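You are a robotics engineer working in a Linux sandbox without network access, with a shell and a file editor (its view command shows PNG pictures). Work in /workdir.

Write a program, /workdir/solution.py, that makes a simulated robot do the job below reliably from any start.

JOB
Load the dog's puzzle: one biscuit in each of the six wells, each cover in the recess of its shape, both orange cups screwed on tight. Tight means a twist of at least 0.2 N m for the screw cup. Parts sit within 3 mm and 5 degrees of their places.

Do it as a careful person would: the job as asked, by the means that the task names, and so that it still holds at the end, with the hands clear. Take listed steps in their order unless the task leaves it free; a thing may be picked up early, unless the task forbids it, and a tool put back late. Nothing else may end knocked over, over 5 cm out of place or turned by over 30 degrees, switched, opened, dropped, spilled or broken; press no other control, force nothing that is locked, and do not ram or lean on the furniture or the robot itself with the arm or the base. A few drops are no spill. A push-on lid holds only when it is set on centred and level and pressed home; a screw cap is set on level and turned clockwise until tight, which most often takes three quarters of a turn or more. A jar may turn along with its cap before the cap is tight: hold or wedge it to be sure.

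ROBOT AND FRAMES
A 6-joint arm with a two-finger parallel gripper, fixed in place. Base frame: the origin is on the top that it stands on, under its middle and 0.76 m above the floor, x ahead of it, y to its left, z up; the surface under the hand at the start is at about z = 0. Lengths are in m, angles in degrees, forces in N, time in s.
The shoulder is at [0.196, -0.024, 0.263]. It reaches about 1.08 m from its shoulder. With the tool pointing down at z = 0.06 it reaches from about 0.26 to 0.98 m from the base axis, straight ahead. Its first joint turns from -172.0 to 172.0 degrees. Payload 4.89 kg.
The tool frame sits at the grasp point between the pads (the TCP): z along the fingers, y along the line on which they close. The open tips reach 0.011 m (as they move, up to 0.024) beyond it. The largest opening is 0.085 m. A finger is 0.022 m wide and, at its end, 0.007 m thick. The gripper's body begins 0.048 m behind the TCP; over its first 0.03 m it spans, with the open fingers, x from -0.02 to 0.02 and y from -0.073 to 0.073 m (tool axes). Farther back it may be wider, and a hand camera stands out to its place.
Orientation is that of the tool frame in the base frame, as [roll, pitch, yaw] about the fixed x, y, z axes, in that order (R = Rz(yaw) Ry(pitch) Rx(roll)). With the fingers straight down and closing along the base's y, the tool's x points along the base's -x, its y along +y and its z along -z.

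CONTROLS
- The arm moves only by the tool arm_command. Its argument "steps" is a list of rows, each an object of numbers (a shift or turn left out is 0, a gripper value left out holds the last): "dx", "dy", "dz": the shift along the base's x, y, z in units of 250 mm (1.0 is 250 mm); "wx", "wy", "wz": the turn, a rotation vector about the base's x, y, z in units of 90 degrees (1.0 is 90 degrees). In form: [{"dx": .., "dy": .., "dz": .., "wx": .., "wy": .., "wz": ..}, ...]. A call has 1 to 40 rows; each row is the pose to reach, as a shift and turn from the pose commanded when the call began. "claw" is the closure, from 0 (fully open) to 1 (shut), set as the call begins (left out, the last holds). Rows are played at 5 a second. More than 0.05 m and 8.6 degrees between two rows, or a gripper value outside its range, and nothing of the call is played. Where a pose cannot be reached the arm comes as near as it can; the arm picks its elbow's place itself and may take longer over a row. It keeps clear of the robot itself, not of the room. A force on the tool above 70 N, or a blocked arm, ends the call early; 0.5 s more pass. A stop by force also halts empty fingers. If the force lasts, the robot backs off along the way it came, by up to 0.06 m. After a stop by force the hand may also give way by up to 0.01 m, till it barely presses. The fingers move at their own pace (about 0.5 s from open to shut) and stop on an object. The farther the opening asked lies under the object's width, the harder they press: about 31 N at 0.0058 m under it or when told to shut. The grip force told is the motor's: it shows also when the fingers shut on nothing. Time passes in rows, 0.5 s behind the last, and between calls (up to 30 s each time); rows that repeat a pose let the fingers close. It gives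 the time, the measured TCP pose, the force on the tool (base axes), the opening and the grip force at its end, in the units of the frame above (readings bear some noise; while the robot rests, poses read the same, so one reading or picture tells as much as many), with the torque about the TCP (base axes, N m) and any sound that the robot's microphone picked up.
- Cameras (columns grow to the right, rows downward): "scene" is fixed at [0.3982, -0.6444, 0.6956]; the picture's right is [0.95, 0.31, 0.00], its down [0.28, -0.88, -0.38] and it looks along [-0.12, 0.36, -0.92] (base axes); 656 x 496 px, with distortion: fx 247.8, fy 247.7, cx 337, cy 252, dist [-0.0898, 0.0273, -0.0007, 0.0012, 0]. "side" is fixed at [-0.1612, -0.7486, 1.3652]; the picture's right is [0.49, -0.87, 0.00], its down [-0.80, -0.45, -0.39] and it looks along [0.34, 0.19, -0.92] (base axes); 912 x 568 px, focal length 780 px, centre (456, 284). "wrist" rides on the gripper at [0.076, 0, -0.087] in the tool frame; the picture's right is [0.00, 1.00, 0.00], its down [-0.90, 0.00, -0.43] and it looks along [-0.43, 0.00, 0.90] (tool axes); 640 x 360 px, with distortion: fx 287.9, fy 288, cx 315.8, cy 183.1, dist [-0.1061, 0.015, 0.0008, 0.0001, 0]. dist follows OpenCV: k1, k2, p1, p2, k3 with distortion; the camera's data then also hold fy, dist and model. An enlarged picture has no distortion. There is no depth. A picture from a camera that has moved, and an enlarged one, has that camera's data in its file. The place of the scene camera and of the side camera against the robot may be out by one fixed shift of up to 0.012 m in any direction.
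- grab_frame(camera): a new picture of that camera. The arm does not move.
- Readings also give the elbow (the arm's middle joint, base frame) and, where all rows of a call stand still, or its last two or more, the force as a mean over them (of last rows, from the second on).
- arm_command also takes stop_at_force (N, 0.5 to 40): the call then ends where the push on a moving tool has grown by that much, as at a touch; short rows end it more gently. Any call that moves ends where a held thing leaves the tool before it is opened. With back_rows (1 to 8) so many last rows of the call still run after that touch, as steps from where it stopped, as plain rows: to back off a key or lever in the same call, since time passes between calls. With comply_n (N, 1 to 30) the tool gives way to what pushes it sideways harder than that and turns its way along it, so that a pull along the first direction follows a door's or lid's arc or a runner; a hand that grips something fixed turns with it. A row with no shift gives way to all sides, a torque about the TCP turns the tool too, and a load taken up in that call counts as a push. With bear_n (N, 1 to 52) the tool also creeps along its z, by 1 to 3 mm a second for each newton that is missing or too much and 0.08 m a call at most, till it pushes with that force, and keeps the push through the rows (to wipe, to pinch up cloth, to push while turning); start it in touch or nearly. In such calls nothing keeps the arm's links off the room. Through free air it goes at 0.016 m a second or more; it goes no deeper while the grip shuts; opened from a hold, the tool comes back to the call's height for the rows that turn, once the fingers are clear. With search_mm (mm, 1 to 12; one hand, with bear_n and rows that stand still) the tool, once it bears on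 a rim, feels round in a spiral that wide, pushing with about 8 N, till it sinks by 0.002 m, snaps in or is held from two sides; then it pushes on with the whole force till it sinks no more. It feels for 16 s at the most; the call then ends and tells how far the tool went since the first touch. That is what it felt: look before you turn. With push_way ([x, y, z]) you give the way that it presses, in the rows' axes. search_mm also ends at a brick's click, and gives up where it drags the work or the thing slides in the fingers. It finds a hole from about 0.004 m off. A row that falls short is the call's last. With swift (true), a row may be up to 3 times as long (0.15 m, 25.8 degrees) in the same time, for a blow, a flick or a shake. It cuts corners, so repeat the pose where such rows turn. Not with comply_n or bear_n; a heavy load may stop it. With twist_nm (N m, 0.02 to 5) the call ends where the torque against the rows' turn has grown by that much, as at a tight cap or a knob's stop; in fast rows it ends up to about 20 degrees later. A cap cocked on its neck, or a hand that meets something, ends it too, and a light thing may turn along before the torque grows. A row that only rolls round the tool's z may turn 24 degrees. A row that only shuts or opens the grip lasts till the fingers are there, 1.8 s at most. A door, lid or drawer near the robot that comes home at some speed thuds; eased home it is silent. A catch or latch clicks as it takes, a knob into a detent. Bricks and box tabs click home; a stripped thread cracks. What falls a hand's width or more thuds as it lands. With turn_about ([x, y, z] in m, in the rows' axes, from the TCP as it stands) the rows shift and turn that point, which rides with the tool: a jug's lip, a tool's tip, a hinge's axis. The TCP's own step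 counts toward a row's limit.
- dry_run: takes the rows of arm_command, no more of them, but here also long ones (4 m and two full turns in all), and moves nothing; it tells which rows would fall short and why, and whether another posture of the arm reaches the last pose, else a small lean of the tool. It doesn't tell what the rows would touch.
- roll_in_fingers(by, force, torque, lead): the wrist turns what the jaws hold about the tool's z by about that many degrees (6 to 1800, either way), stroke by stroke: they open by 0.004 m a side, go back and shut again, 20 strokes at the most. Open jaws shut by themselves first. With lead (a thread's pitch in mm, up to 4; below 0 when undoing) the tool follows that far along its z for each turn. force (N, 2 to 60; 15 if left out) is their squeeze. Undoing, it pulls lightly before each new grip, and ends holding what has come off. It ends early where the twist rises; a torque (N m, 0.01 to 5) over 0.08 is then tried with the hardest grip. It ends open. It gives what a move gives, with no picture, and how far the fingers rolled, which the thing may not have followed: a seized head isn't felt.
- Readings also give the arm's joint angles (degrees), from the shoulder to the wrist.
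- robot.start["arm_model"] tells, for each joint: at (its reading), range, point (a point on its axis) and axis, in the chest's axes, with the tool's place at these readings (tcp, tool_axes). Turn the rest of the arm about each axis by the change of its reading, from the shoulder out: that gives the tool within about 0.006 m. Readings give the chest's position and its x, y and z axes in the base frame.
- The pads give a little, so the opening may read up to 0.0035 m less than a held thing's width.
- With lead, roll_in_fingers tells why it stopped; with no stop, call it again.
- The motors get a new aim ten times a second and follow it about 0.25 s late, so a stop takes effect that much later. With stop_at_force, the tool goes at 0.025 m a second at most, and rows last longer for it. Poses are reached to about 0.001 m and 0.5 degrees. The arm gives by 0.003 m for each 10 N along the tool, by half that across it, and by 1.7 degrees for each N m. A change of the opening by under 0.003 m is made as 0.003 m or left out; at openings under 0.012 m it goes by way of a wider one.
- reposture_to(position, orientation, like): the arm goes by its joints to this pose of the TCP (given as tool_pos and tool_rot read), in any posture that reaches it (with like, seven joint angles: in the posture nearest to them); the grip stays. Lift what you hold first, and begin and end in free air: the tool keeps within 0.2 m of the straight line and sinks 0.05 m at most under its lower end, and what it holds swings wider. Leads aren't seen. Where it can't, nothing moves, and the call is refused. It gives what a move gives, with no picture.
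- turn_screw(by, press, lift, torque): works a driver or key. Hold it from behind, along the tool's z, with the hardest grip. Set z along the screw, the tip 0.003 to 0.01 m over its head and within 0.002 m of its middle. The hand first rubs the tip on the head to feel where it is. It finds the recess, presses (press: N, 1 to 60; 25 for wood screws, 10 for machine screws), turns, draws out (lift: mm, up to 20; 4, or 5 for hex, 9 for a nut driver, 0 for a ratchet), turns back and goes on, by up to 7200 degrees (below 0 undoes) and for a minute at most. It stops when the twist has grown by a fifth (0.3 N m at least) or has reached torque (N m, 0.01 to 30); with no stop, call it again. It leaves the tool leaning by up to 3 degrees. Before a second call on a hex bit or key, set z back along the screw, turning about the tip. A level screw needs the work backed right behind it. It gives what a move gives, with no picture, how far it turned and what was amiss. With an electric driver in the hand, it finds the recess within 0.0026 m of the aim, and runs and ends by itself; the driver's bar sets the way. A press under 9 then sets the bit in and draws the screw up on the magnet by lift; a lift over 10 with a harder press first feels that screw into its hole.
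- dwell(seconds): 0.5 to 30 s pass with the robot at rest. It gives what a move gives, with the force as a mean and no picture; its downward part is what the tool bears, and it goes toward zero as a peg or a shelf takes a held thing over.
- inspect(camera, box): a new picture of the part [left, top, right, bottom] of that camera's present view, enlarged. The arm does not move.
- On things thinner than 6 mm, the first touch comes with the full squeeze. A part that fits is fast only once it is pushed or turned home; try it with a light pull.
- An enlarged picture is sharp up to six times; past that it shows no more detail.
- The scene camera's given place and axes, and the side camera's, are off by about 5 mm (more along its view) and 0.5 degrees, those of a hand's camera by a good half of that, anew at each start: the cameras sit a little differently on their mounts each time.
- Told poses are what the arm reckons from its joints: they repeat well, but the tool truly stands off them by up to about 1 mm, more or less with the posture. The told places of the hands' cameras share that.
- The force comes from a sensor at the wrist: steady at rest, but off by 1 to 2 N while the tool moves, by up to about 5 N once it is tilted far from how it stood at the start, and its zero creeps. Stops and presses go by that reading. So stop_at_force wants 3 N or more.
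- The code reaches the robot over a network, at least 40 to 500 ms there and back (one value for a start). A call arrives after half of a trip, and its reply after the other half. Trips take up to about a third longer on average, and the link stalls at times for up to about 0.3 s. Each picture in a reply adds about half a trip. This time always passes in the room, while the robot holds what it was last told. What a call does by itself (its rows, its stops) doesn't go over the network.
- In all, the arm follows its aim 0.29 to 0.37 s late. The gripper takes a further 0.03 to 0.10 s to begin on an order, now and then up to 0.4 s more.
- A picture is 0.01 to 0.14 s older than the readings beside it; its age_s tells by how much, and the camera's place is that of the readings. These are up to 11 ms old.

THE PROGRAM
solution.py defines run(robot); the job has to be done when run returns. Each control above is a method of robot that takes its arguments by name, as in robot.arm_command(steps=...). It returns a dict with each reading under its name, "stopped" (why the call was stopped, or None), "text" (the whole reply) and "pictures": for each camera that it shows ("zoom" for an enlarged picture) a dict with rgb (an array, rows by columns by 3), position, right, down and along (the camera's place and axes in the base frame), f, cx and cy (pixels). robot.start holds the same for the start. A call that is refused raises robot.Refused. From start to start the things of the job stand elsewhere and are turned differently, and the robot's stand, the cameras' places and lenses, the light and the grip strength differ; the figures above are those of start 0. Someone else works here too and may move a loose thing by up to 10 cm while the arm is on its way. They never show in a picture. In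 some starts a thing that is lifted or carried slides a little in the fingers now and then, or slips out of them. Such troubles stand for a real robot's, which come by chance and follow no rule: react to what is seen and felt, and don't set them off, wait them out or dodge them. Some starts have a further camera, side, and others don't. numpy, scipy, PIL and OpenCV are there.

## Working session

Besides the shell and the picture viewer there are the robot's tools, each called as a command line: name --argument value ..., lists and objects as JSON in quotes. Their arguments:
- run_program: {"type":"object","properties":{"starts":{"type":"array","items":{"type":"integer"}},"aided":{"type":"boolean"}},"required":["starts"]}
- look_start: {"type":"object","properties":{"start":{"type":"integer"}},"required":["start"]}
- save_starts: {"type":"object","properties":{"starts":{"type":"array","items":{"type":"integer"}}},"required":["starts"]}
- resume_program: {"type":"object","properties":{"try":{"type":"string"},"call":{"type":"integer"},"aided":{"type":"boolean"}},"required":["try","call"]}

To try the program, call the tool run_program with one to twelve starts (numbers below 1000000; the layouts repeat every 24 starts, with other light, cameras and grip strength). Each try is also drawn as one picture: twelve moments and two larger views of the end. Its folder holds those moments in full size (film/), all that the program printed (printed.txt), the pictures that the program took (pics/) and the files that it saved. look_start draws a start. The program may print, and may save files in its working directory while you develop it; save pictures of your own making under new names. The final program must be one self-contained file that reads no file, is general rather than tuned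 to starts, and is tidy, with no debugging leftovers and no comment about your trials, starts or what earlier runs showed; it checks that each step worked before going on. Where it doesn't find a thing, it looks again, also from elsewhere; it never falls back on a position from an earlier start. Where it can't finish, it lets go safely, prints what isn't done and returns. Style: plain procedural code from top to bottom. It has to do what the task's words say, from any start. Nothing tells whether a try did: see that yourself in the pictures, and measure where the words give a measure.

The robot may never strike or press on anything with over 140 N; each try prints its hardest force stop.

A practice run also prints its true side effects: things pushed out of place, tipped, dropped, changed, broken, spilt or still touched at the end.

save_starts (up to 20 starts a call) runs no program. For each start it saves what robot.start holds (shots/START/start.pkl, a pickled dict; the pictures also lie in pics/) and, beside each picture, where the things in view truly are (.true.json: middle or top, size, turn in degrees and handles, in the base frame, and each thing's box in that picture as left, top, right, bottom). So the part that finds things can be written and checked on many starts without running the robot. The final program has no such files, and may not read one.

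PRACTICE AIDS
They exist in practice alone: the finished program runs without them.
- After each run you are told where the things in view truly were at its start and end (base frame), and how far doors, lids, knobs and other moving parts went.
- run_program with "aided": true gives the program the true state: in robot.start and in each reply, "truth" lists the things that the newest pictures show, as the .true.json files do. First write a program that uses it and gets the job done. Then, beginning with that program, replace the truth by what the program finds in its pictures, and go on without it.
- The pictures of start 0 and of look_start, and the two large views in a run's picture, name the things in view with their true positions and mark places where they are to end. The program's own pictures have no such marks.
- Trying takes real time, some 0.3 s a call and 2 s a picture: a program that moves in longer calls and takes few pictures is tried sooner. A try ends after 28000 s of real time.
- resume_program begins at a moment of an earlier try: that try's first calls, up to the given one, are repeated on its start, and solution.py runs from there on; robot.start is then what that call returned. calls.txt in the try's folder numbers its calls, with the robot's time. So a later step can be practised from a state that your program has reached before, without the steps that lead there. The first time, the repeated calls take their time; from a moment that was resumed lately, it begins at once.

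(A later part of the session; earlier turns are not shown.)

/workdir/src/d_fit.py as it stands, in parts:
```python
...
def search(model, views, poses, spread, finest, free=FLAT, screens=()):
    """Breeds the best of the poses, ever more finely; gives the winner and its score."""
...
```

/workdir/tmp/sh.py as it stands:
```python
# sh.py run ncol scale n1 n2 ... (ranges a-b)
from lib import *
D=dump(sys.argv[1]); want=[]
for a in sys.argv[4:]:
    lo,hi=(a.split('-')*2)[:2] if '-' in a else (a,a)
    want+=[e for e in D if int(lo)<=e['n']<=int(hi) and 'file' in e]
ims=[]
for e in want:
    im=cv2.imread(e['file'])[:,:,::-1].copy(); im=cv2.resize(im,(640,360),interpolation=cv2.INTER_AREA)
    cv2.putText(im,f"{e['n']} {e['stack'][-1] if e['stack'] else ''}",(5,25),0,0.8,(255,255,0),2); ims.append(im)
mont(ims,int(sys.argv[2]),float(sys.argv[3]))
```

View /workdir/tmp/a.png

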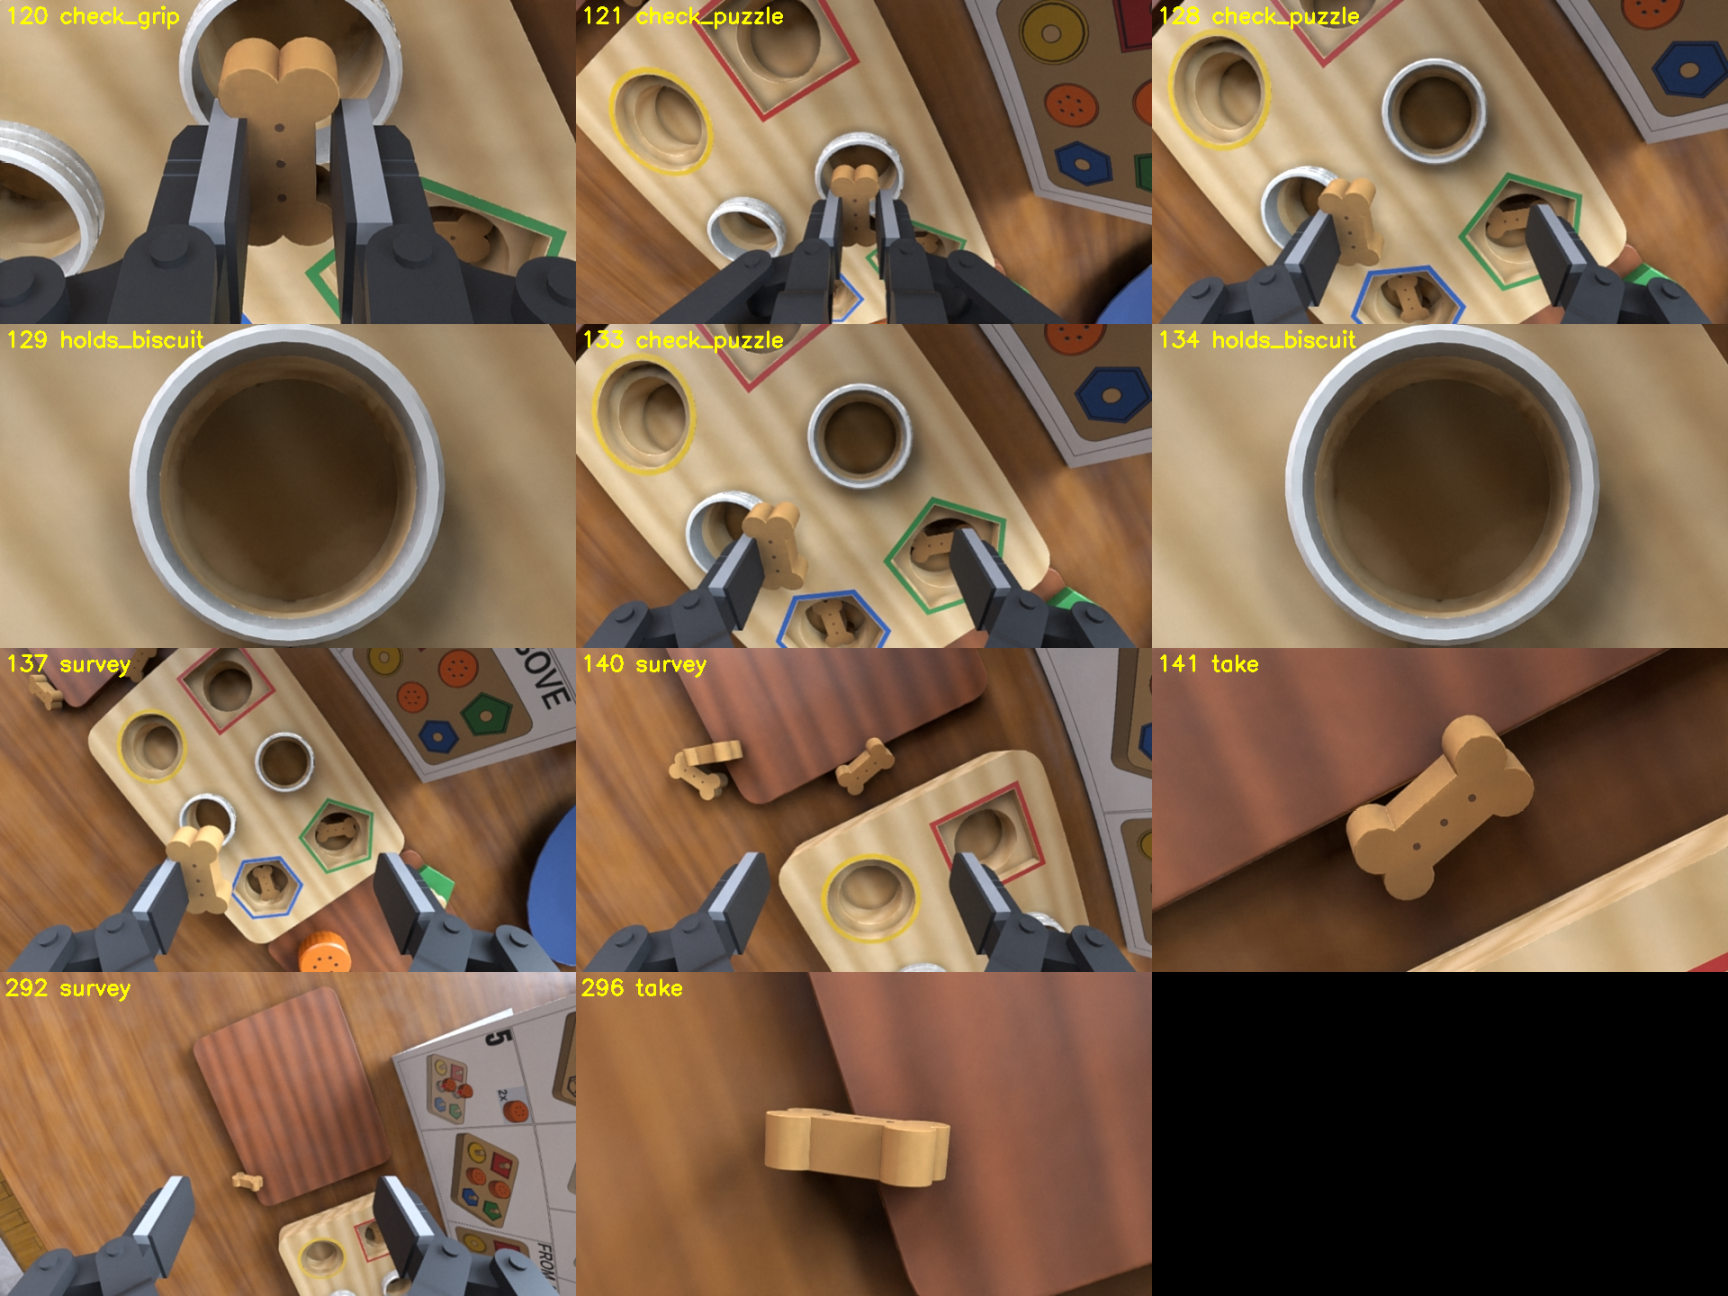

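```bash
cd /workdir; for d in runs/01[3-5]_*; do echo -n "$(basename $d): "; grep -B2 -E 'set_opening 0.0(130|070)' $d/log.txt | grep -E 'approach|set_opening' | sed -E 's/.*approach \((\w+),.* t([0-9.]+)>\).*/\1 t\2/; s/.*set_opening ([0-9.]+) -> (.*)/[\1 \2];/' | tr '\n' ' '; echo; done; grep -h 'check_grip' runs/015*/log.txt | grep biscuit | cut -c1-130 | awk '{print $3,$4,$5,$6,$7,$8}' | tr '\n' ';'
```

```text
013_start33: waist t0.0 [0.0130 0.0184 19.5N]; waist t8.0 [0.0130 0.0187 22.6N]; waist t0.0 [0.0130 0.018 17.0N]; waist t0.0 [0.0130 0.0192 22.2N]; waist t0.0 [0.0130 0.018 19.1N]; 
014_start48: waist t0.0 [0.0130 0.0191 16.6N]; waist t0.0 [0.0130 0.0187 14.3N]; waist t0.0 [0.0130 0.0191 16.5N]; waist t0.0 [0.0130 0.0187 14.9N]; waist t0.0 [0.0130 0.0176 11.9N]; 
014_start49: waist t0.0 [0.0130 0.0183 19.4N]; waist t0.0 [0.0130 0.0187 18.5N]; waist t0.0 [0.0130 0.0183 19.7N]; waist t0.0 [0.0130 0.0179 19.5N]; waist t0.0 [0.0130 0.0179 19.7N]; waist t17.6 [0.0130 0.0191 20.0N]; 
014_start50: waist t8.0 [0.0130 0.0188 20.9N]; waist t0.0 [0.0130 0.0184 17.2N]; waist t0.0 [0.0130 0.0184 16.9N]; waist t23.1 [0.0130 0.0188 21.8N]; waist t32.0 [0.0130 0.0128 0.5N]; waist t40.0 [0.0130 0.0132 0.0N]; waist t0.0 [0.0130 0.0192 21.8N]; waist t32.0 [0.0130 0.0128 2.6N]; waist t40.0 [0.0130 0.0132 0.1N]; waist t25.6 [0.0130 0.0144 3.8N]; waist t40.0 [0.0130 0.0128 0.0N]; waist t32.0 [0.0130 0.0128 0.4N]; waist t40.0 [0.0130 0.0132 0.1N]; waist t32.0 [0.0130 0.0132 0.4N]; waist t40.0 [0.0130 0.0132 0.2N]; waist t32.0 [0.0130 0.0128 3.8N]; waist t27.2 [0.0130 0.0132 0.1N]; waist t40.0 [0.0130 0.0136 0.1N]; waist t40.0 [0.0130 0.0128 0.0N]; waist t40.0 [0.0130 0.0128 0.2N]; waist t32.0 [0.0130 0.0132 0.4N]; 
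014_start51: waist t0.0 [0.0130 0.0177 21.8N]; waist t0.0 [0.0130 0.0179 22.7N]; waist t0.0 [0.0130 0.0179 22.1N]; waist t0.0 [0.0130 0.0173 19.9N]; waist t6.4 [0.0130 0.0184 22.8N]; waist t40.0 [0.0130 0.0129 0.7N]; waist t40.0 [0.0130 0.0131 0.0N]; waist t40.0 [0.0130 0.0129 4.6N]; waist t40.0 [0.0130 0.0131 0.0N]; waist t32.0 [0.0130 0.0131 0.0N]; waist t40.0 [0.0130 0.0129 0.1N]; waist t32.0 [0.0130 0.0129 0.4N]; waist t32.0 [0.0130 0.0129 4.4N]; waist t24.0 [0.0130 0.0145 5.4N]; waist t24.0 [0.0130 0.0129 6.4N]; waist t23.3 [0.0130 0.0161 14.3N]; 
015_start52: 
015_start53: waist t0.0 [0.0130 0.018 23.2N]; waist t32.0 [0.0130 0.0128 5.2N]; [0.0070 0.012 22.2N]; waist t10.4 [0.0130 0.0176 23.1N]; waist t8.0 [0.0130 0.0184 22.8N]; waist t24.9 [0.0130 0.0132 1.0N]; [0.0070 0.012 21.0N]; waist t0.0 [0.0130 0.0188 27.0N]; waist t14.3 [0.0130 0.0132 0.3N]; [0.0070 0.0112 20.4N]; waist t26.1 [0.0130 0.0192 29.7N]; waist t7.4 [0.0130 0.018 22.8N]; 
015_start54: waist t0.0 [0.0130 0.0185 17.0N]; waist t0.0 [0.0130 0.0182 17.3N]; waist t0.0 [0.0130 0.0185 16.5N]; waist t16.0 [0.0130 0.0205 21.7N]; waist t0.0 [0.0130 0.0195 21.9N]; waist t0.0 [0.0130 0.0191 22.2N]; waist t19.5 [0.0130 0.0191 21.6N]; 
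015_start58: 
015_start60: waist t8.0 [0.0130 0.0192 17.5N]; waist t17.4 [0.0130 0.018 17.4N]; waist t0.0 [0.0130 0.018 13.6N]; waist t0.0 [0.0130 0.018 17.0N]; waist t0.0 [0.0130 0.018 16.6N]; waist t0.0 [0.0130 0.018 17.3N]; 
015_start72: waist t0.0 [0.0130 0.0187 16.6N]; waist t0.0 [0.0130 0.0185 16.8N]; waist t0.0 [0.0130 0.0192 17.5N]; waist t0.0 [0.0130 0.0192 22.3N]; waist t0.0 [0.0130 0.0185 17.4N]; waist t0.0 [0.0130 0.0192 22.1N]; 
015_start74: waist t0.0 [0.0130 0.018 22.2N]; waist t8.0 [0.0130 0.0188 25.8N]; waist t0.0 [0.0130 0.0172 12.6N]; waist t0.0 [0.0130 0.0192 25.2N]; waist t32.0 [0.0130 0.0128 0.2N]; [0.0070 0.0124 26.5N]; waist t5.8 [0.0130 0.0176 22.4N]; waist t0.0 [0.0130 0.0184 25.2N]; 
015_start75: waist t0.0 [0.0130 0.0178 20.9N]; waist t0.0 [0.0130 0.0185 23.1N]; waist t0.0 [0.0130 0.0185 21.9N]; waist t0.0 [0.0130 0.0178 20.4N]; waist t18.0 [0.0130 0.0178 24.1N]; waist t40.0 [0.0130 0.0136 1.8N]; [0.0070 0.0119 21.4N]; waist t6.4 [0.0130 0.0171 19.3N]; waist t0.0 [0.0130 0.0185 23.0N]; 
<0.2 0.5 26.4 y179.3 t0.0> 0.018;<-9.6 0.7 27.9 y179.5 t32.0> 0.012;<-4.2 0.0 33.3 y179.9 t0.3> 0.0176;<-1.4 0.6 27.6 y-0.3 t8.0> 0.0184;<-9.2 0.8 27.9 y-1.1 t32.0> 0.012;<-7.9 0.0 35.1 y-89.1 t2.1> 0.0384;<-7.8 0.3 35.1 y-89.0 t2.1> 0.0384;<0.6 2.0 26.4 y1.8 t0.0> 0.0192;<-9.0 0.6 27.9 y-179.9 t32.0> 0.0112;<1.0 0.2 26.4 y179.4 t0.0> 0.0188;<2.0 0.7 27.4 y88.6 t8.0> 0.0384;<-1.4 0.2 29.4 y-1.1 t0.0> 0.018;<0.3 -0.4 26.4 y0.4 t0.0> 0.0185;<-0.3 -0.2 26.4 y0.4 t0.0> 0.0182;<1.2 -0.0 26.4 y-179.7 t0.0> 0.0182;<-5.3 -0.4 28.4 y1.0 t16.0> 0.0205;<1.0 -0.0 26.4 y-0.1 t0.0> 0.0195;<-0.1 -0.1 26.4 y-0.1 t0.0> 0.0191;<0.6 0.2 26.4 y0.5 t0.0> 0.0191;<-1.2 0.2 27.6 y0.2 t8.0> 0.0192;<-0.4 0.1 26.4 y0.1 t0.0> 0.018;<-8.6 0.1 26.2 y87.7 t32.0> 0.0396;<-0.3 0.0 26.4 y0.1 t0.0>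 0.018;<2.2 -0.2 25.9 y89.1 t8.0> 0.0396;<-0.9 -0.3 26.4 y180.0 t0.0> 0.018;<6.9 -0.4 29.5 y89.6 t24.0> 0.0396;<-0.7 -0.3 26.4 y0.0 t0.0> 0.018;<4.0 -0.4 26.6 y88.9 t16.0> 0.0396;<-0.7 -0.2 26.4 y-0.0 t0.0> 0.018;<-0.7 0.7 26.4 y-0.6 t0.0> 0.0187;<0.0 0.4 26.4 y-0.2 t0.0> 0.0185;<0.3 0.4 26.4 y179.9 t0.0> 0.0192;<-0.9 0.5 26.4 y179.7 t0.0> 0.0192;<-10.9 0.8 25.0 y89.0 t40.0> 0.0395;<0.4 1.4 26.4 y1.4 t0.0> 0.0187;<-14.1 0.6 19.0 y89.5 t64.0> 0.0395;<-1.1 0.4 26.4 y0.0 t0.0> 0.0192;<-0.1 0.2 26.4 y0.0 t0.0> 0.018;<-1.6 0.2 27.6 y0.2 t8.0> 0.0188;<0.3 -1.6 26.4 y179.3 t0.0> 0.0172;<10.2 0.0 25.8 y-89.8 t47.6> 0.0392;<0.1 0.4 26.4 y0.2 t0.0> 0.0192;<10.0 0.6 27.9 y1.7 t32.0> 0.0124;<-0.8 0.2 27.9 y0.5 t0.0> 0.0176;<6.9 0.1 28.1 y89.4 t24.0> 0.0392;<-1.0 0.1 26.4 y-0.2 t0.0> 0.0184;<-0.4 0.4 26.4 y0.3 t0.0> 0.0178;<-0.4 0.1 26.4 y-179.7 t0.0> 0.0178;<0.9 -0.3 26.4 y179.1 t0.0> 0.0185;<-0.1 0.3 26.4 y180.0 t0.0> 0.0178;<-12.3 0.3 26.8 y179.5 t40.0> 0.0119;<-0.4 -0.0 29.4 y-0.0 t0.0> 0.0171;<-0.5 0.1 26.4 y0.3 t0.0> 0.0178;
```

```bash
cd /workdir; grep -nE 'FAILED|!!|slide_puzzle|END|load_biscuit|holds_b' runs/015_start75/log.txt | cut -c1-260 | head -60
```

```text
36: [58s #33] load_biscuit square
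71:  holds_biscuit square True
72: [98s #58] load_biscuit round
107:  holds_biscuit round True
108: [136s #83] slide_puzzle <438.2 123.5 0.3 y136.4 t0.0>
113:   !! #90 arm_command tool_pos: [0.3962, 0.1089, 0.0564] mean force: [-0.68, -0.23, 3.8] moment: [-0.55, 1.27, -0.21] opening: 0.0522 grasp_force: 25.7 stops so far: 1, the hardest at 70 N stopped in row 2: the force on the tool passed its limit at 70 N (t
114:   FAILED set_opening the hand met something hard
115: !! #91 arm_command tool_pos: [0.397, 0.1094, 0.0908] mean force: [0.32, -0.55, -2.43] moment: [0.09, 0.06, 0.0] opening: 0.0455 grasp_force: 0.0 stops so far: 1, the hardest at 70 N stopped in row 5: the held thing left the tool; the commanded pose is now
116: [149s #91] slide_puzzle <438.3 124.0 -0.1 y136.3 t0.0>
124:   !! #101 arm_command tool_pos: [0.3983, 0.1161, 0.0568] mean force: [-0.19, -0.63, 3.25] moment: [0.01, 0.14, 0.0] opening: 0.0525 grasp_force: 0.0 stops so far: 2, the hardest at 70 N stopped in row 1: the force on the tool passed its limit at 70 N (the
125:   FAILED set_opening the hand met something hard
126: [164s #102] slide_puzzle <420.4 140.4 0.1 y132.1 t0.0>
131:   !! #109 arm_command tool_pos: [0.3974, 0.117, 0.0568] mean force: [-2.36, 0.05, 6.34] moment: [0.19, 0.01, 0.12] opening: 0.0522 grasp_force: 23.2 stops so far: 3, the hardest at 70 N stopped in row 2: the force on the tool passed its limit at 70 N (the
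132:   FAILED set_opening the hand met something hard
133: !! #110 arm_command tool_pos: [0.397, 0.1174, 0.0905] mean force: [0.23, -0.22, -2.22] moment: [0.07, 0.03, 0.0] opening: 0.0455 grasp_force: 0.0 stops so far: 3, the hardest at 70 N stopped in row 5: the held thing left the tool; the commanded pose is no
134: [178s #110] slide_puzzle <420.2 140.7 0.1 y132.2 t0.0>
142:   !! #120 arm_command tool_pos: [0.3965, 0.1251, 0.0566] mean force: [-1.29, -0.41, 4.06] moment: [0.13, -0.05, -0.19] opening: 0.0522 grasp_force: 24.6 stops so far: 4, the hardest at 70 N stopped in row 1: the force on the tool passed its limit at 70 N 
143:   FAILED set_opening the hand met something hard
144: !! #121 arm_command tool_pos: [0.3967, 0.1252, 0.0899] mean force: [0.43, -0.01, -2.82] moment: [0.06, 0.05, 0.0] opening: 0.0455 grasp_force: 0.1 stops so far: 4, the hardest at 70 N stopped in row 5: the held thing left the tool; the commanded pose is n
145: [194s #121] slide_puzzle <430.1 127.9 -0.0 y130.1 t0.0>
153:   !! #131 arm_command tool_pos: [0.3966, 0.1319, 0.0568] mean force: [-1.11, 0.0, 4.25] moment: [-0.01, 0.03, 0.15] opening: 0.0522 grasp_force: 24.6 stops so far: 5, the hardest at 70 N stopped in row 1: the force on the tool passed its limit at 70 N (th
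154:   FAILED set_opening the hand met something hard
155: !! #132 arm_command tool_pos: [0.3965, 0.1321, 0.0904] mean force: [-0.12, -0.01, -2.01] moment: [0.05, 0.04, 0.0] opening: 0.0455 grasp_force: 0.0 stops so far: 5, the hardest at 70 N stopped in row 5: the held thing left the tool; the commanded pose is 
156: [208s #132] slide_puzzle <421.5 124.9 -0.1 y126.4 t0.0>
184:  FAILED slide_puzzle the well could not be looked into
185: [231s #150] slide_puzzle <421.1 128.9 0.0 y127.6 t0.0>
213:  FAILED slide_puzzle the well could not be looked into
214: [254s #168] load_biscuit near neck
249:  holds_biscuit near neck True
250: [294s #193] slide_puzzle <421.2 129.4 1.7 y127.3 t0.0>
261: [314s #206] load_biscuit pentagon
280:   FAILED line_up there is no clear way to bring the biscuit to its place
283: [344s #224] slide_puzzle <426.4 112.6 0.1 y125.2 t0.4>
288:   !! #231 arm_command tool_pos: [0.4018, 0.1393, 0.0566] mean force: [-2.54, -0.66, 7.07] moment: [0.12, -0.16, -0.03] opening: 0.0522 grasp_force: 24.8 stops so far: 6, the hardest at 70 N stopped in row 4: the force on the tool passed its limit at 70 N 
289:   FAILED set_opening the hand met something hard
290: !! #232 arm_command tool_pos: [0.4022, 0.139, 0.0903] mean force: [0.62, -0.96, -4.82] moment: [0.09, 0.03, -0.01] opening: 0.0455 grasp_force: 0.0 stops so far: 6, the hardest at 70 N stopped in row 5: the held thing left the tool; the commanded pose is 
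291: [359s #232] slide_puzzle <425.9 112.2 0.4 y125.1 t0.4>
319:  FAILED slide_puzzle the well could not be looked into
320: [380s #250] slide_puzzle <426.3 128.5 0.0 y130.8 t0.0>
348:  FAILED slide_puzzle the well could not be looked into
349: [402s #268] slide_puzzle <426.5 128.4 0.0 y130.8 t0.0>
377:  FAILED slide_puzzle the well could not be looked into
378: [424s #286] slide_puzzle <426.2 128.8 0.0 y130.8 t0.0>
406:  FAILED slide_puzzle the well could not be looked into
407: [447s #304] slide_puzzle <426.4 128.7 0.0 y130.8 t0.0>
435:  FAILED slide_puzzle the well could not be looked into
436: [469s #322] load_biscuit hexagon
469:  holds_biscuit hexagon True
470: [511s #347] slide_puzzle <426.0 129.0 2.6 y130.9 t0.0>
481: [531s #360] load_biscuit far neck
544:  holds_biscuit far neck True
545: [608s #406] slide_puzzle <421.5 143.7 3.4 y133.3 t0.1>
567:  FAILED slide_puzzle the well could not be looked into
568: [628s #422] slide_puzzle <421.5 143.5 4.0 y133.4 t0.0>
594: [663s #447] load_biscuit pentagon
629:  holds_biscuit pentagon True
755:  !! #563 arm_command tool_pos: [0.3866, 0.2341, 0.0665] mean force: [-0.13, -0.49, 5.97] moment: [0.12, 0.11, -0.01] opening: 0.0171 grasp_force: 23.5 the tool went since the first touch: [-0.0016, 0.0008, -0.0003] stops so far: 6, the hardest at 70 N sto
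790:  !! #593 roll_in_fingers tool_pos: [0.3888, 0.1072, 0.0598] mean force: [0.25, -0.33, -0.81] moment: [0.01, -0.01, 0.0] opening: 0.0728 grasp_force: 0.1 stops so far: 6, the hardest at 70 N fingers rolled: 507.0 strokes: 6 stopped: the twist at the wrist 
811: [975s #613] slide_puzzle <368.2 73.5 0.3 y141.4 t0.0>
817:   !! #621 arm_command tool_pos: [0.3973, 0.1106, 0.0575] mean force: [0.37, 8.91, 5.87] moment: [-0.05, 0.17, 0.02] opening: 0.0465 grasp_force: 0.8 stops so far: 6, the hardest at 70 N stopped in row 30: the held thing left the tool; the commanded pose i
```

```bash
cd /workdir; sed -n '108,125p;156,184p;250,282p;568,594p;811,830p' runs/015_start75/log.txt | cut -c1-200; cd tmp; python sh.py 015_start75 3 0.8 133-150
```

```text
 [136s #83] slide_puzzle <438.2 123.5 0.3 y136.4 t0.0>
  look_at True [-21.    0.3   0.1   9.6  11.6  50.1]
   refine puzzle (<368.4 74.1 0.3 y141.3 t0.0>,0.8571)
   refine puzzle (<368.3 74.0 -0.1 y141.3 t0.0>,0.8571)
  feel_to False goal <396.5 109.2 55.2 y126.3 t0.0> at <396.5 109.2 55.2 y126.3 t0.0> F [0.2, -0.6, -0.3]
   !! #90 arm_command tool_pos: [0.3962, 0.1089, 0.0564] mean force: [-0.68, -0.23, 3.8] moment: [-0.55, 1.27, -0.21] opening: 0.0522 grasp_force: 25.7 stops so far: 1, the hardest at 70 N stopped in 
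   FAILED set_opening the hand met something hard
 !! #91 arm_command tool_pos: [0.397, 0.1094, 0.0908] mean force: [0.32, -0.55, -2.43] moment: [0.09, 0.06, 0.0] opening: 0.0455 grasp_force: 0.0 stops so far: 1, the hardest at 70 N stopped in row 5:
 [149s #91] slide_puzzle <438.3 124.0 -0.1 y136.3 t0.0>
  look_at True [-21.    0.3   0.1   9.6  11.6  50.1]
   refine puzzle (<370.0 80.4 -0.1 y142.1 t0.0>,0.8621)
   refine puzzle (<370.1 80.4 0.3 y142.0 t0.0>,0.8621)
  look_at True [-19.6   0.3   0.1   9.5  11.7  50.5]
   refine puzzle (<370.4 80.4 0.3 y142.1 t0.0>,0.8571)
   refine puzzle (<370.4 80.4 0.1 y142.1 t0.0>,0.8571)
  feel_to False goal <398.0 115.9 55.4 y127.1 t0.0> at <398.0 115.9 55.4 y127.1 t0.0> F [0.4, -0.9, -0.3]
   !! #101 arm_command tool_pos: [0.3983, 0.1161, 0.0568] mean force: [-0.19, -0.63, 3.25] moment: [0.01, 0.14, 0.0] opening: 0.0525 grasp_force: 0.0 stops so far: 2, the hardest at 70 N stopped in ro
   FAILED set_opening the hand met something hard
 [208s #132] slide_puzzle <421.5 124.9 -0.1 y126.4 t0.0>
  look_at True [-16.7   0.3   0.1   9.4  11.7  50.9]
   refine puzzle (<371.7 97.2 -0.1 y147.9 t0.0>,0.5114)
   refine puzzle (<370.7 98.3 4.2 y147.5 t0.0>,0.8588)
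  [212s #135] find_puzzle_again
   look_at True [-25.1   0.3   0.3  10.2  11.1  46.9]
   search puzzle sketch (v138) (<371.7 100.7 0.0 y147.3 t0.0>,0.6474)
   search puzzle (v138) (<370.7 99.6 0.0 y147.4 t0.0>,0.6717)
   search puzzle (v138) (<370.9 100.5 0.0 y-30.6 t0.0>,0.1576)
   refine puzzle (<371.2 99.2 0.0 y147.6 t0.0>,0.7661)
  look_at True [-15.8   0.3   0.1   9.4  11.8  51. ]
   refine puzzle (<370.2 97.4 0.0 y148.0 t0.0>,0.4286)
   refine puzzle (<370.7 98.3 4.3 y147.5 t0.0>,0.8554)
  [219s #141] find_puzzle_again
   look_at True [-24.3   0.3   0.3  10.2  11.1  47.1]
   search puzzle sketch (v144) (<370.5 101.0 0.0 y147.7 t0.0>,0.6426)
   search puzzle (v144) (<370.3 99.9 0.0 y147.5 t0.0>,0.6787)
   search puzzle (v144) (<370.8 100.4 0.0 y-31.0 t0.0>,0.1605)
   refine puzzle (<371.0 99.1 0.0 y147.6 t0.0>,0.7661)
  look_at True [-15.8   0.3   0.1   9.4  11.8  51. ]
   refine puzzle (<368.7 97.4 0.0 y148.0 t0.0>,0.4471)
   refine puzzle (<370.9 98.1 4.3 y147.6 t0.0>,0.8554)
  [227s #147] find_puzzle_again
   look_at True [-24.3   0.3   0.3  10.2  11.1  47. ]
   search puzzle sketch (v150) (<372.0 100.8 0.0 y147.0 t0.0>,0.6364)
   search puzzle (v150) (<370.5 99.6 0.0 y147.7 t0.0>,0.6866)
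   search puzzle (v150) (<371.0 100.5 0.0 y-30.5 t0.0>,0.1612)
   refine puzzle (<371.1 98.9 0.0 y147.6 t0.0>,0.7778)
  FAILED slide_puzzle the well could not be looked into
 [294s #193] slide_puzzle <421.2 129.4 1.7 y127.3 t0.0>
  look_at True [  5.9   0.4   0.1  14.4  -4.2 -15.8]
   refine puzzle (<371.2 99.3 1.7 y147.3 t0.0>,0.78)
   refine puzzle (<371.1 99.3 1.6 y147.3 t0.0>,0.8515)
  feel_to False goal <395.4 137.2 57.0 y-167.7 t0.0> at <395.4 137.2 57.0 y-167.7 t0.0> F [0.1, -0.4, -0.1]
  set_opening 0.0470 -> 0.0522 24.6N
  feel_to True goal <458.1 155.9 60.0 y172.4 t0.9> at <403.5 138.7 57.1 y-170.9 t0.5> F [4.4, 1.9, -4.2]
  set_opening 0.0700 -> 0.0707 0.0N
  look_at True [  6.1   0.4   0.1  14.1  -4.4 -14.8]
   refine puzzle (<376.8 102.3 -1.1 y145.0 t0.4>,0.8163)
   refine puzzle (<376.4 102.6 0.1 y145.2 t0.4>,0.8763)
 [314s #206] load_biscuit pentagon
  [314s #206] take biscuit
   [314s #206] survey [175.  376.8  10. ] 0.2
    look_at True [ 57.7   0.4   0.1  14.5  -3.9 -14.8]
    note_parts bis(174,377 0.72) bis(88,411 0.63) hex(726,-157 0.79) rou(585,-128 0.78) cup(657,-84 0.78) cup(511,-89 0.77) squ(476,-184 0.76) pen(630,-1 0.76) bis(117,169 0.57)
    -> survey True
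    search biscuit (v210) (<174.0 379.5 9.7 y144.8 t9.8>,0.7413)
    refine biscuit (<173.8 377.6 10.8 y144.7 t0.6>,0.8235)
    refine biscuit (<173.8 377.5 10.0 y144.6 t0.0>,0.8235)
   measure_part True
   approach (waist,<173.8 377.5 36.4 y-35.4 t0.0>) [ 53.3   0.4   0.   -0.   -0.  -91.3]
    search biscuit (v210,v213) (<173.8 377.3 9.6 y145.0 t0.7>,0.7279)
    refine biscuit (<173.7 377.4 9.7 y144.7 t0.2>,0.9032)
    refine biscuit (<173.8 377.3 10.0 y144.6 t0.0>,0.9032)
   measure_part True
   approach (waist,<173.8 377.3 36.4 y-35.4 t0.0>) [ 53.3   0.4   0.    0.    0.  -91.3]
   feel_to False goal <173.8 377.3 36.4 y-35.4 t0.0> at <173.8 377.3 36.4 y-35.4 t0.0> F [-0.1, -0.3, -0.1]
   set_opening 0.0130 -> 0.0178 20.4N
  [335s #218] line_up fn
   FAILED line_up there is no clear way to bring the biscuit to its place
 feel_to True goal <173.8 377.3 23.4 y-35.4 t0.0> at <174.3 376.7 36.5 y-35.3 t0.3> F [0.2, -0.8, 1.0]
 set_opening 0.0320 -> 0.0318 0.1N
 [628s #422] slide_puzzle <421.5 143.5 4.0 y133.4 t0.0>
  look_at True [-13.2   0.3   0.1   9.   12.   52.6]
   refine puzzle (<381.6 113.1 4.0 y143.4 t0.0>,0.8442)
   refine puzzle (<381.7 113.1 4.1 y143.4 t0.0>,0.8462)
  [630s #425] find_puzzle_again
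   look_at True [-20.9   0.3   0.3   9.8  11.4  48.7]
   search puzzle sketch (v428) (<382.2 115.7 0.0 y143.0 t0.0>,0.6658)
   search puzzle (v428) (<380.7 114.8 0.0 y143.2 t0.0>,0.6677)
   search puzzle (v428) (<381.3 115.4 0.0 y-34.8 t0.0>,0.1603)
   refine puzzle (<381.3 114.1 0.0 y143.4 t0.0>,0.807)
  look_at True [-13.1   0.3   0.1   9.   12.   52.6]
   refine puzzle (<379.2 111.9 0.0 y143.2 t0.0>,0.4933)
   refine puzzle (<381.7 113.3 4.0 y143.4 t0.0>,0.8333)
  look_at True [-13.3   0.3   0.1   9.   12.   52.6]
   refine puzzle (<381.6 113.4 4.0 y143.4 t0.0>,0.8421)
   refine puzzle (<381.6 113.4 3.8 y143.4 t0.0>,0.8421)
  feel_to False goal <408.4 149.5 59.1 y128.4 t0.0> at <408.4 149.5 59.1 y128.4 t0.0> F [0.2, 0.1, -0.2]
  set_opening 0.0470 -> 0.0522 24.8N
  feel_to False goal <454.2 174.4 59.1 y118.4 t0.0> at <454.2 174.4 59.1 y118.4 t0.0> F [-3.8, -2.1, -0.6]
  set_opening 0.0700 -> 0.0707 0.0N
  look_at True [-8.4  0.4  0.1  8.1 12.6 56.9]
   refine puzzle (<422.8 142.4 3.8 y137.5 t0.0>,0.5775)
   refine puzzle (<422.5 141.3 0.3 y137.7 t0.0>,0.84)
  look_at True [-8.4  0.4  0.1  8.2 12.6 56.8]
   refine puzzle (<422.8 141.2 0.3 y137.7 t0.0>,0.831)
   refine puzzle (<422.7 141.2 0.2 y137.7 t0.0>,0.8333)
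 [663s #447] load_biscuit pentagon
 [975s #613] slide_puzzle <368.2 73.5 0.3 y141.4 t0.0>
  look_at True [  9.8   0.5   0.1  14.6  -3.7 -13.9]
   refine puzzle (<418.1 140.8 -0.0 y137.3 t0.0>,0.8681)
   refine puzzle (<418.1 140.8 -0.0 y137.3 t0.0>,0.8696)
  feel_to False goal <448.6 173.9 55.3 y-162.7 t0.0> at <448.6 173.9 55.3 y-162.7 t0.0> F [0.4, -0.2, -0.8]
  set_opening 0.0470 -> 0.05 16.6N
   !! #621 arm_command tool_pos: [0.3973, 0.1106, 0.0575] mean force: [0.37, 8.91, 5.87] moment: [-0.05, 0.17, 0.02] opening: 0.0465 grasp_force: 0.8 stops so far: 6, the hardest at 70 N stopped in ro
  feel_to True goal <396.3 108.7 55.3 y-158.6 t0.0> at <397.3 110.6 57.5 y-158.2 t0.3> F [-1.5, 1.6, 0.8]
  set_opening 0.0700 -> 0.0703 0.2N
  look_at True [  1.6   0.4   0.1  14.4  -4.2 -16.1]
   refine puzzle (<373.6 76.2 1.9 y142.9 t0.3>,0.1807)
   refine puzzle (<377.6 77.9 -0.1 y141.9 t0.3>,0.3056)
  [1000s #626] find_puzzle_again
   look_at True [ -4.4   0.4   0.3  14.3  -4.6 -17.5]
   search puzzle sketch (v629) (<390.8 88.6 0.0 y139.4 t0.0>,0.5828)
   search puzzle (v629) (<388.5 87.4 0.0 y138.6 t0.0>,0.7956)
   search puzzle (v629) (<389.8 91.1 0.0 y-40.2 t0.0>,0.106)
   refine puzzle (<388.5 87.6 0.0 y138.9 t0.0>,0.9157)
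  look_at True [  2.9   0.4   0.1  14.5  -4.  -15.3]
   refine puzzle (<389.3 87.7 0.0 y138.9 t0.0>,0.8723)
```

View /workdir/tmp/a.png

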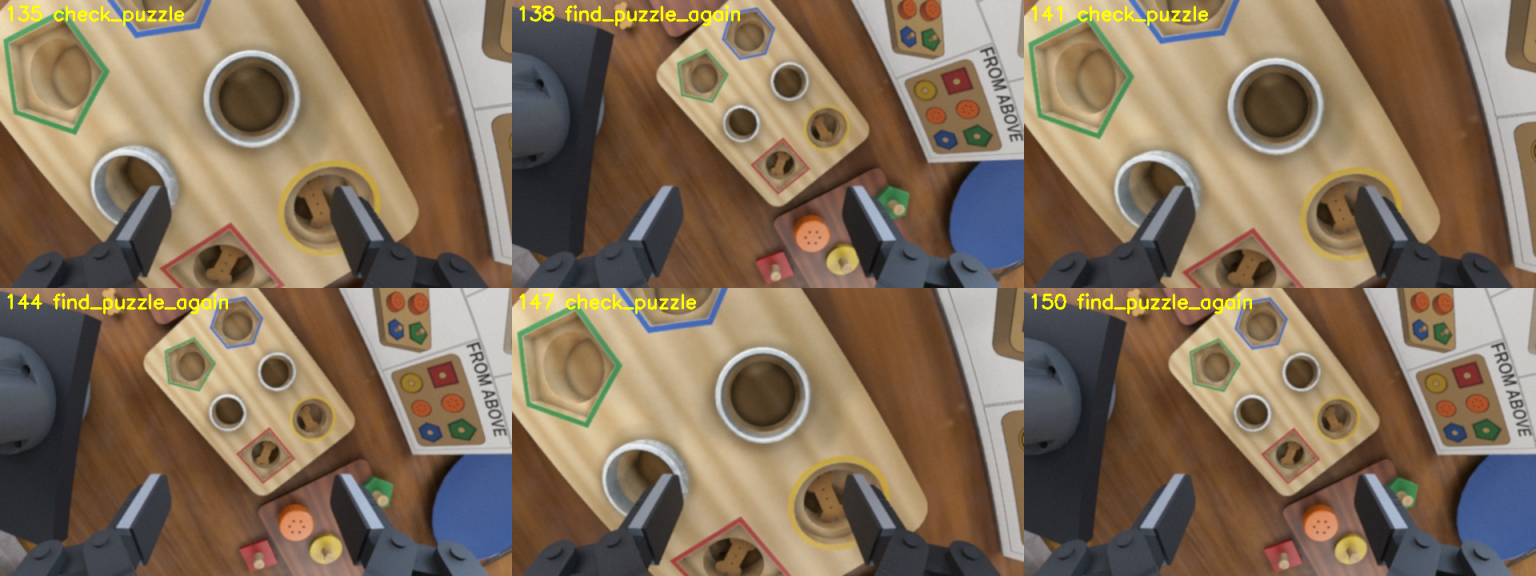

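```bash
cd /workdir; for d in runs/01[3-5]_*; do grep -H 'check_grip' $d/log.txt; done | sed -E 's/runs.//; s/.log.txt: *check_grip grip//' | python -c "
import sys,re,numpy as np
n=0
for l in sys.stdin:
    m=re.search(r'd\[(.*?)\]',l)
    if not m: continue
    n+=1; d=np.array(m.group(1).split(),float)
    if np.abs(d).max()>1.9: print(l[:200].strip())
print(n)"; grep -nE 'load_biscuit|holds_b|sunk|check_grip|FAILED' runs/015_start53/log.txt | cut -c1-180 | head -50
```

```text
014_start48 <-0.8 1.0 26.4 y-0.5 t0.0> 0.018 TRUE bone biscuit d[-2.   0.   0.2] tilt 1 yaw -55.0 est <293.0 -599.0 67.8 y125.3 t0.0>
014_start48 <0.0 0.7 37.4 y60.1 t0.0> 0.0173 TRUE pentagon cover d[-0.3  2.6 -0.3] tilt 0 yaw -13.0 est <381.4 -590.6 67.8 y131.0 t0.1>
014_start48 <-7.8 0.5 38.9 y-179.8 t18.0> 0.0173 TRUE hexagon cover d[-2.1 -0.6  0.4] tilt 0 yaw -145.0 est <292.1 -599.4 68.1 y34.7 t0.0>
014_start49 <0.3 -0.4 26.4 y-0.1 t0.0> 0.0187 TRUE bone biscuit d[ 2.  -0.3  0.3] tilt 0 yaw 120.0 est <600.0 -410.7 67.7 y120.4 t0.0>
014_start49 <-0.2 -0.6 26.4 y0.1 t0.0> 0.0179 TRUE bone biscuit d[ 2.1 -0.1  0.3] tilt 0 yaw 60.0 est <511.9 -411.9 67.7 y59.8 t0.0>
014_start49 <0.4 -0.6 26.4 y0.1 t0.0> 0.0179 TRUE bone biscuit d[ 2.2 -0.5  0. ] tilt 0 yaw -59.0 est <422.8 -322.5 68.0 y120.6 t0.5>
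014_start49 <1.0 0.6 26.4 y3.5 t0.0> 0.0191 TRUE bone biscuit d[ 2.1 -0.5 -0.1] tilt 2 yaw 147.0 est <423.9 -411.5 68.1 y146.9 t0.0>
014_start49 <-9.9 0.1 38.5 y-135.4 t24.0> 0.0172 TRUE square cover d[ 2.5 -0.1 -1.4] tilt 0 yaw -90.0 est <423.2 -322.6 68.9 y3.4 t1.7>
014_start49 <-0.4 0.2 37.4 y-150.1 t0.0> 0.0172 TRUE pentagon cover d[ 5.5  0.  -0.8] tilt 0 yaw -72.0 est <600.5 -321.0 68.3 y0.3 t0.0>
014_start49 <0.6 -0.3 37.4 y-150.0 t0.0> 0.0172 TRUE round cover d[ 2.  -0.1  0.2] tilt 0 yaw -26.0 est <424.0 -411.8 68.3 y-0.0 t0.4>
014_start49 <0.5 -0.4 26.3 y120.1 t0.0> 0.0589 TRUE screw cup d[ 2.2 -0.1 -0.5] tilt 1 yaw 121.0 est <510.8 -321.8 68.0 y90.3 t0.4>
014_start50 <-2.7 0.8 30.6 y-0.4 t8.0> 0.0188 TRUE bone biscuit d[0.6 2.1 0.7] tilt 11 yaw 0.0 est <579.5 -307.1 68.4 y0.2 t8.2>
014_start50 <-0.2 0.2 37.4 y105.5 t0.0> 0.0172 TRUE pentagon cover d[-2.7  0.5 -0.5] tilt 1 yaw 108.0 est <491.6 -395.5 68.0 y107.4 t0.0>
014_start51 <1.6 0.2 27.6 y178.0 t8.0> 0.0184 TRUE bone biscuit d[-1.7 -3.3  3.2] tilt 10 yaw -128.0 est <396.2 109.7 68.8 y53.6 t7.7>
014_start51 <-13.0 -0.4 31.4 y-179.3 t40.1> 0.0152 TRUE bone biscuit d[-2.6 -3.   2.9] tilt 27 yaw -124.0 est <332.0 168.0 68.5 y50.9 t40.2>
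014_start51 <-0.3 0.8 26.3 y-163.7 t0.0> 0.0589 TRUE screw cup d[ 0.1 -2.3 -0.5] tilt 12 yaw -64.0 est <370.9 30.3 67.0 y23.7 t0.4>
015_start53 <-4.2 0.0 33.3 y179.9 t0.3> 0.0176 TRUE bone biscuit d[ 3.3 -2.4  5.3] tilt 6 yaw -25.0 est <234.7 -546.6 63.7 y155.3 t0.8>
015_start53 <-7.9 0.0 35.1 y-89.1 t2.1> 0.0384 TRUE bone biscuit d[2.1 3.9 8.6] tilt 10 yaw -25.0 est <295.2 -526.8 59.5 y154.3 t11.3>
015_start53 <-7.8 0.3 35.1 y-89.0 t2.1> 0.0384 TRUE bone biscuit d[1.8 4.8 6.9] tilt 0 yaw -25.0 est <297.1 -526.6 68.1 y153.9 t2.2>
015_start53 <0.4 0.8 37.4 y74.5 t0.0> 0.0172 TRUE pentagon cover d[ 1.5 -3.2 -0.3] tilt 0 yaw -133.0 est <156.6 -509.9 67.8 y83.7 t0.6>
015_start54 <1.2 -0.0 26.4 y-179.7 t0.0> 0.0182 TRUE bone biscuit d[-0.8  1.3 -2.7] tilt 1 yaw 45.0 est <548.7 186.7 67.7 y44.7 t0.6>
015_start54 <0.1 0.2 37.4 y-60.1 t0.0> 0.0172 TRUE pentagon cover d[0.2 3.5 1.2] tilt 1 yaw -27.0 est <612.9 249.5 68.3 y-171.6 t0.0>
015_start54 <0.5 0.1 26.3 y-59.4 t0.0> 0.0581 TRUE screw cup d[-2.  -1.  -1.2] tilt 1 yaw 14.0 est <549.9 190.1 68.7 y104.1 t0.1>
015_start60 <-8.6 0.1 26.2 y87.7 t32.0> 0.0396 TRUE bone biscuit d[ 0.2  0.4 -2.1] tilt 14 yaw -58.0 est <513.8 -349.7 68.2 y122.0 t12.0>
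015_start60 <-0.8 -0.4 37.4 y74.7 t0.0> 0.0172 TRUE pentagon cover d[-0.4  4.5 -0. ] tilt 0 yaw 0.0 est <558.4 -306.5 67.6 y72.3 t0.6>
015_start72 <-0.2 0.5 37.4 y-165.2 t0.0> 0.0173 TRUE pentagon cover d[0.4 2.4 0.8] tilt 0 yaw -13.0 est <380.6 -591.3 67.7 y-13.0 t0.0>
015_start74 <10.2 0.0 25.8 y-89.8 t47.6> 0.0392 TRUE bone biscuit d[ 4.1 -0.   1.3] tilt 8 yaw 90.0 est <532.7 -350.0 67.8 y90.1 t7.7>
015_start74 <-1.0 0.1 26.4 y-0.2 t0.0> 0.0184 TRUE bone biscuit d[2.  0.8 0.6] tilt 1 yaw 0.0 est <665.9 -395.8 67.4 y0.1 t0.8>
015_start75 <-0.0 0.4 37.4 y74.3 t0.0> 0.0171 TRUE pentagon cover d[ 0.5  2.4 -0.2] tilt 0 yaw -6.0 est <327.5 167.6 67.7 y66.2 t0.0>
149
29: [57s #30] load_biscuit square
44:   FAILED take the biscuit is no longer where it was
45: [69s #38] load_biscuit square
76:   check_grip grip <0.2 0.5 26.4 y179.3 t0.0> 0.018 TRUE bone biscuit d[-0.4 -0.5 -0. ] tilt 0 yaw -25.0 est <317.4 -585.5 68.0 y-24.3 t0.3>
85:   search sunk biscuit (v66) (<316.7 -586.6 9.2 y155.6 t0.0>,0.8169)
86:   refine sunk biscuit (<316.9 -586.7 9.2 y155.2 t0.0>,0.8235)
87:  holds_biscuit square True
88: [108s #67] load_biscuit far neck
113:   check_grip grip <-9.6 0.7 27.9 y179.5 t32.0> 0.012 TRUE bone biscuit d[-1.1 -0.5 -0.4] tilt 13 yaw -25.0 est <217.2 -488.9 67.5 y-24.4 t11.6>
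140:   check_grip grip <-4.2 0.0 33.3 y179.9 t0.3> 0.0176 TRUE bone biscuit d[ 3.3 -2.4  5.3] tilt 6 yaw -25.0 est <234.7 -546.6 63.7 y155.3 t0.8>
149:   search sunk biscuit (v112) (<237.0 -547.6 8.6 y-169.7 t0.0>,0.407)
150:   refine sunk biscuit (<237.0 -547.9 8.6 y-169.1 t0.0>,0.6912)
151:  holds_biscuit far neck True
152: [180s #113] load_biscuit round
176:   check_grip grip <-1.4 0.6 27.6 y-0.3 t8.0> 0.0184 TRUE bone biscuit d[-0.7  0.2  0.6] tilt 8 yaw 95.0 est <355.8 -503.0 67.5 y95.7 t7.8>
185:   search sunk biscuit (v137) (<355.4 -506.4 8.8 y-82.8 t0.0>,0.4071)
186:   refine sunk biscuit (<355.5 -506.7 8.8 y-83.2 t0.0>,0.6765)
187:  holds_biscuit round True
188: [219s #138] load_biscuit pentagon
211:   check_grip grip <-9.2 0.8 27.9 y-1.1 t32.0> 0.012 TRUE bone biscuit d[-1.1 -1.3 -1.2] tilt 12 yaw -25.0 est <298.3 -526.2 67.3 y155.9 t12.0>
238:   check_grip grip <-7.9 0.0 35.1 y-89.1 t2.1> 0.0384 TRUE bone biscuit d[2.1 3.9 8.6] tilt 10 yaw -25.0 est <295.2 -526.8 59.5 y154.3 t11.3>
246:   check_grip grip <-7.8 0.3 35.1 y-89.0 t2.1> 0.0384 TRUE bone biscuit d[1.8 4.8 6.9] tilt 0 yaw -25.0 est <297.1 -526.6 68.1 y153.9 t2.2>
260:    FAILED approach there is no clear way to take the biscuit
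261: [285s #187] load_biscuit pentagon
285:   check_grip grip <0.6 2.0 26.4 y1.8 t0.0> 0.0192 TRUE bone biscuit d[-0.2  0.1 -0.4] tilt 1 yaw 31.0 est <159.2 -513.1 68.4 y33.6 t0.6>
294:   search sunk biscuit (v211) (<158.3 -513.1 8.7 y-147.4 t0.0>,0.7641)
295:   refine sunk biscuit (<158.3 -513.2 8.7 y-147.0 t0.0>,0.8235)
296:  holds_biscuit pentagon True
297: [322s #212] load_biscuit near neck
320:   check_grip grip <-9.0 0.6 27.9 y-179.9 t32.0> 0.0112 TRUE bone biscuit d[-0.1 -0.9 -0.9] tilt 12 yaw -175.0 est <297.4 -525.0 68.1 y5.1 t12.2>
347:   check_grip grip <1.0 0.2 26.4 y179.4 t0.0> 0.0188 TRUE bone biscuit d[ 0.7 -0.4  1.3] tilt 27 yaw -175.0 est <274.3 -465.6 67.7 y5.8 t0.0>
356:   search sunk biscuit (v257) (<276.2 -465.6 8.8 y-163.4 t0.0>,0.1735)
357:   refine sunk biscuit (<276.1 -465.9 8.8 y-162.5 t0.0>,0.3676)
362:  holds_biscuit near neck True
363: [389s #260] load_biscuit hexagon
385:   check_grip grip <2.0 0.7 27.4 y88.6 t8.0> 0.0384 TRUE bone biscuit d[-0.4 -0.8  1.5] tilt 3 yaw -25.0 est <216.1 -488.9 68.5 y156.6 t7.9>
412:   check_grip grip <-1.4 0.2 29.4 y-1.1 t0.0> 0.018 TRUE bone biscuit d[-1.   0.9  1.7] tilt 3 yaw -25.0 est <197.0 -429.9 68.3 y155.8 t0.0>
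421:   search sunk biscuit (v304) (<195.8 -428.9 8.8 y154.0 t0.0>,0.3743)
422:   refine sunk biscuit (<195.5 -428.7 8.8 y154.2 t0.0>,0.7353)
423:  holds_biscuit hexagon True
448:   check_grip grip <0.3 0.7 37.4 y134.6 t0.0> 0.0172 TRUE square cover d[-0.1 -0.9 -0.4] tilt 0 yaw -25.0 est <317.0 -585.1 67.9 y65.4 t0.6>
484:   check_grip grip <0.4 0.8 37.4 y74.5 t0.0> 0.0172 TRUE pentagon cover d[ 1.5 -3.2 -0.3] tilt 0 yaw -133.0 est <156.6 -509.9 67.8 y83.7 t0.6>
516:   check_grip grip <-0.2 0.6 37.4 y165.0 t0.0> 0.0172 TRUE round cover d[ 0.4 -1.   0.4] tilt 0 yaw -71.0 est <354.7 -503.0 68.1 y35.3 t0.5>
548:   check_grip grip <-9.1 -0.0 38.9 y120.0 t18.0> 0.0172 TRUE hexagon cover d[-1.1 -0.7 -0.2] tilt 0 yaw -145.0 est <196.1 -429.4 67.7 y93.9 t0.6>
580:   check_grip grip <1.4 0.5 26.3 y-179.9 t0.0> 0.058 TRUE screw cup d[ 0.2  0.4 -1.2] tilt 0 yaw 5.0 est <274.8 -467.4 67.7 y34.8 t0.0>
624:   check_grip grip <0.3 0.5 26.3 y-89.9 t0.0> 0.058 TRUE screw cup d[-0.6  0.4  0.8] tilt 0 yaw -85.0 est <236.6 -546.4 67.7 y125.4 t0.4>
```

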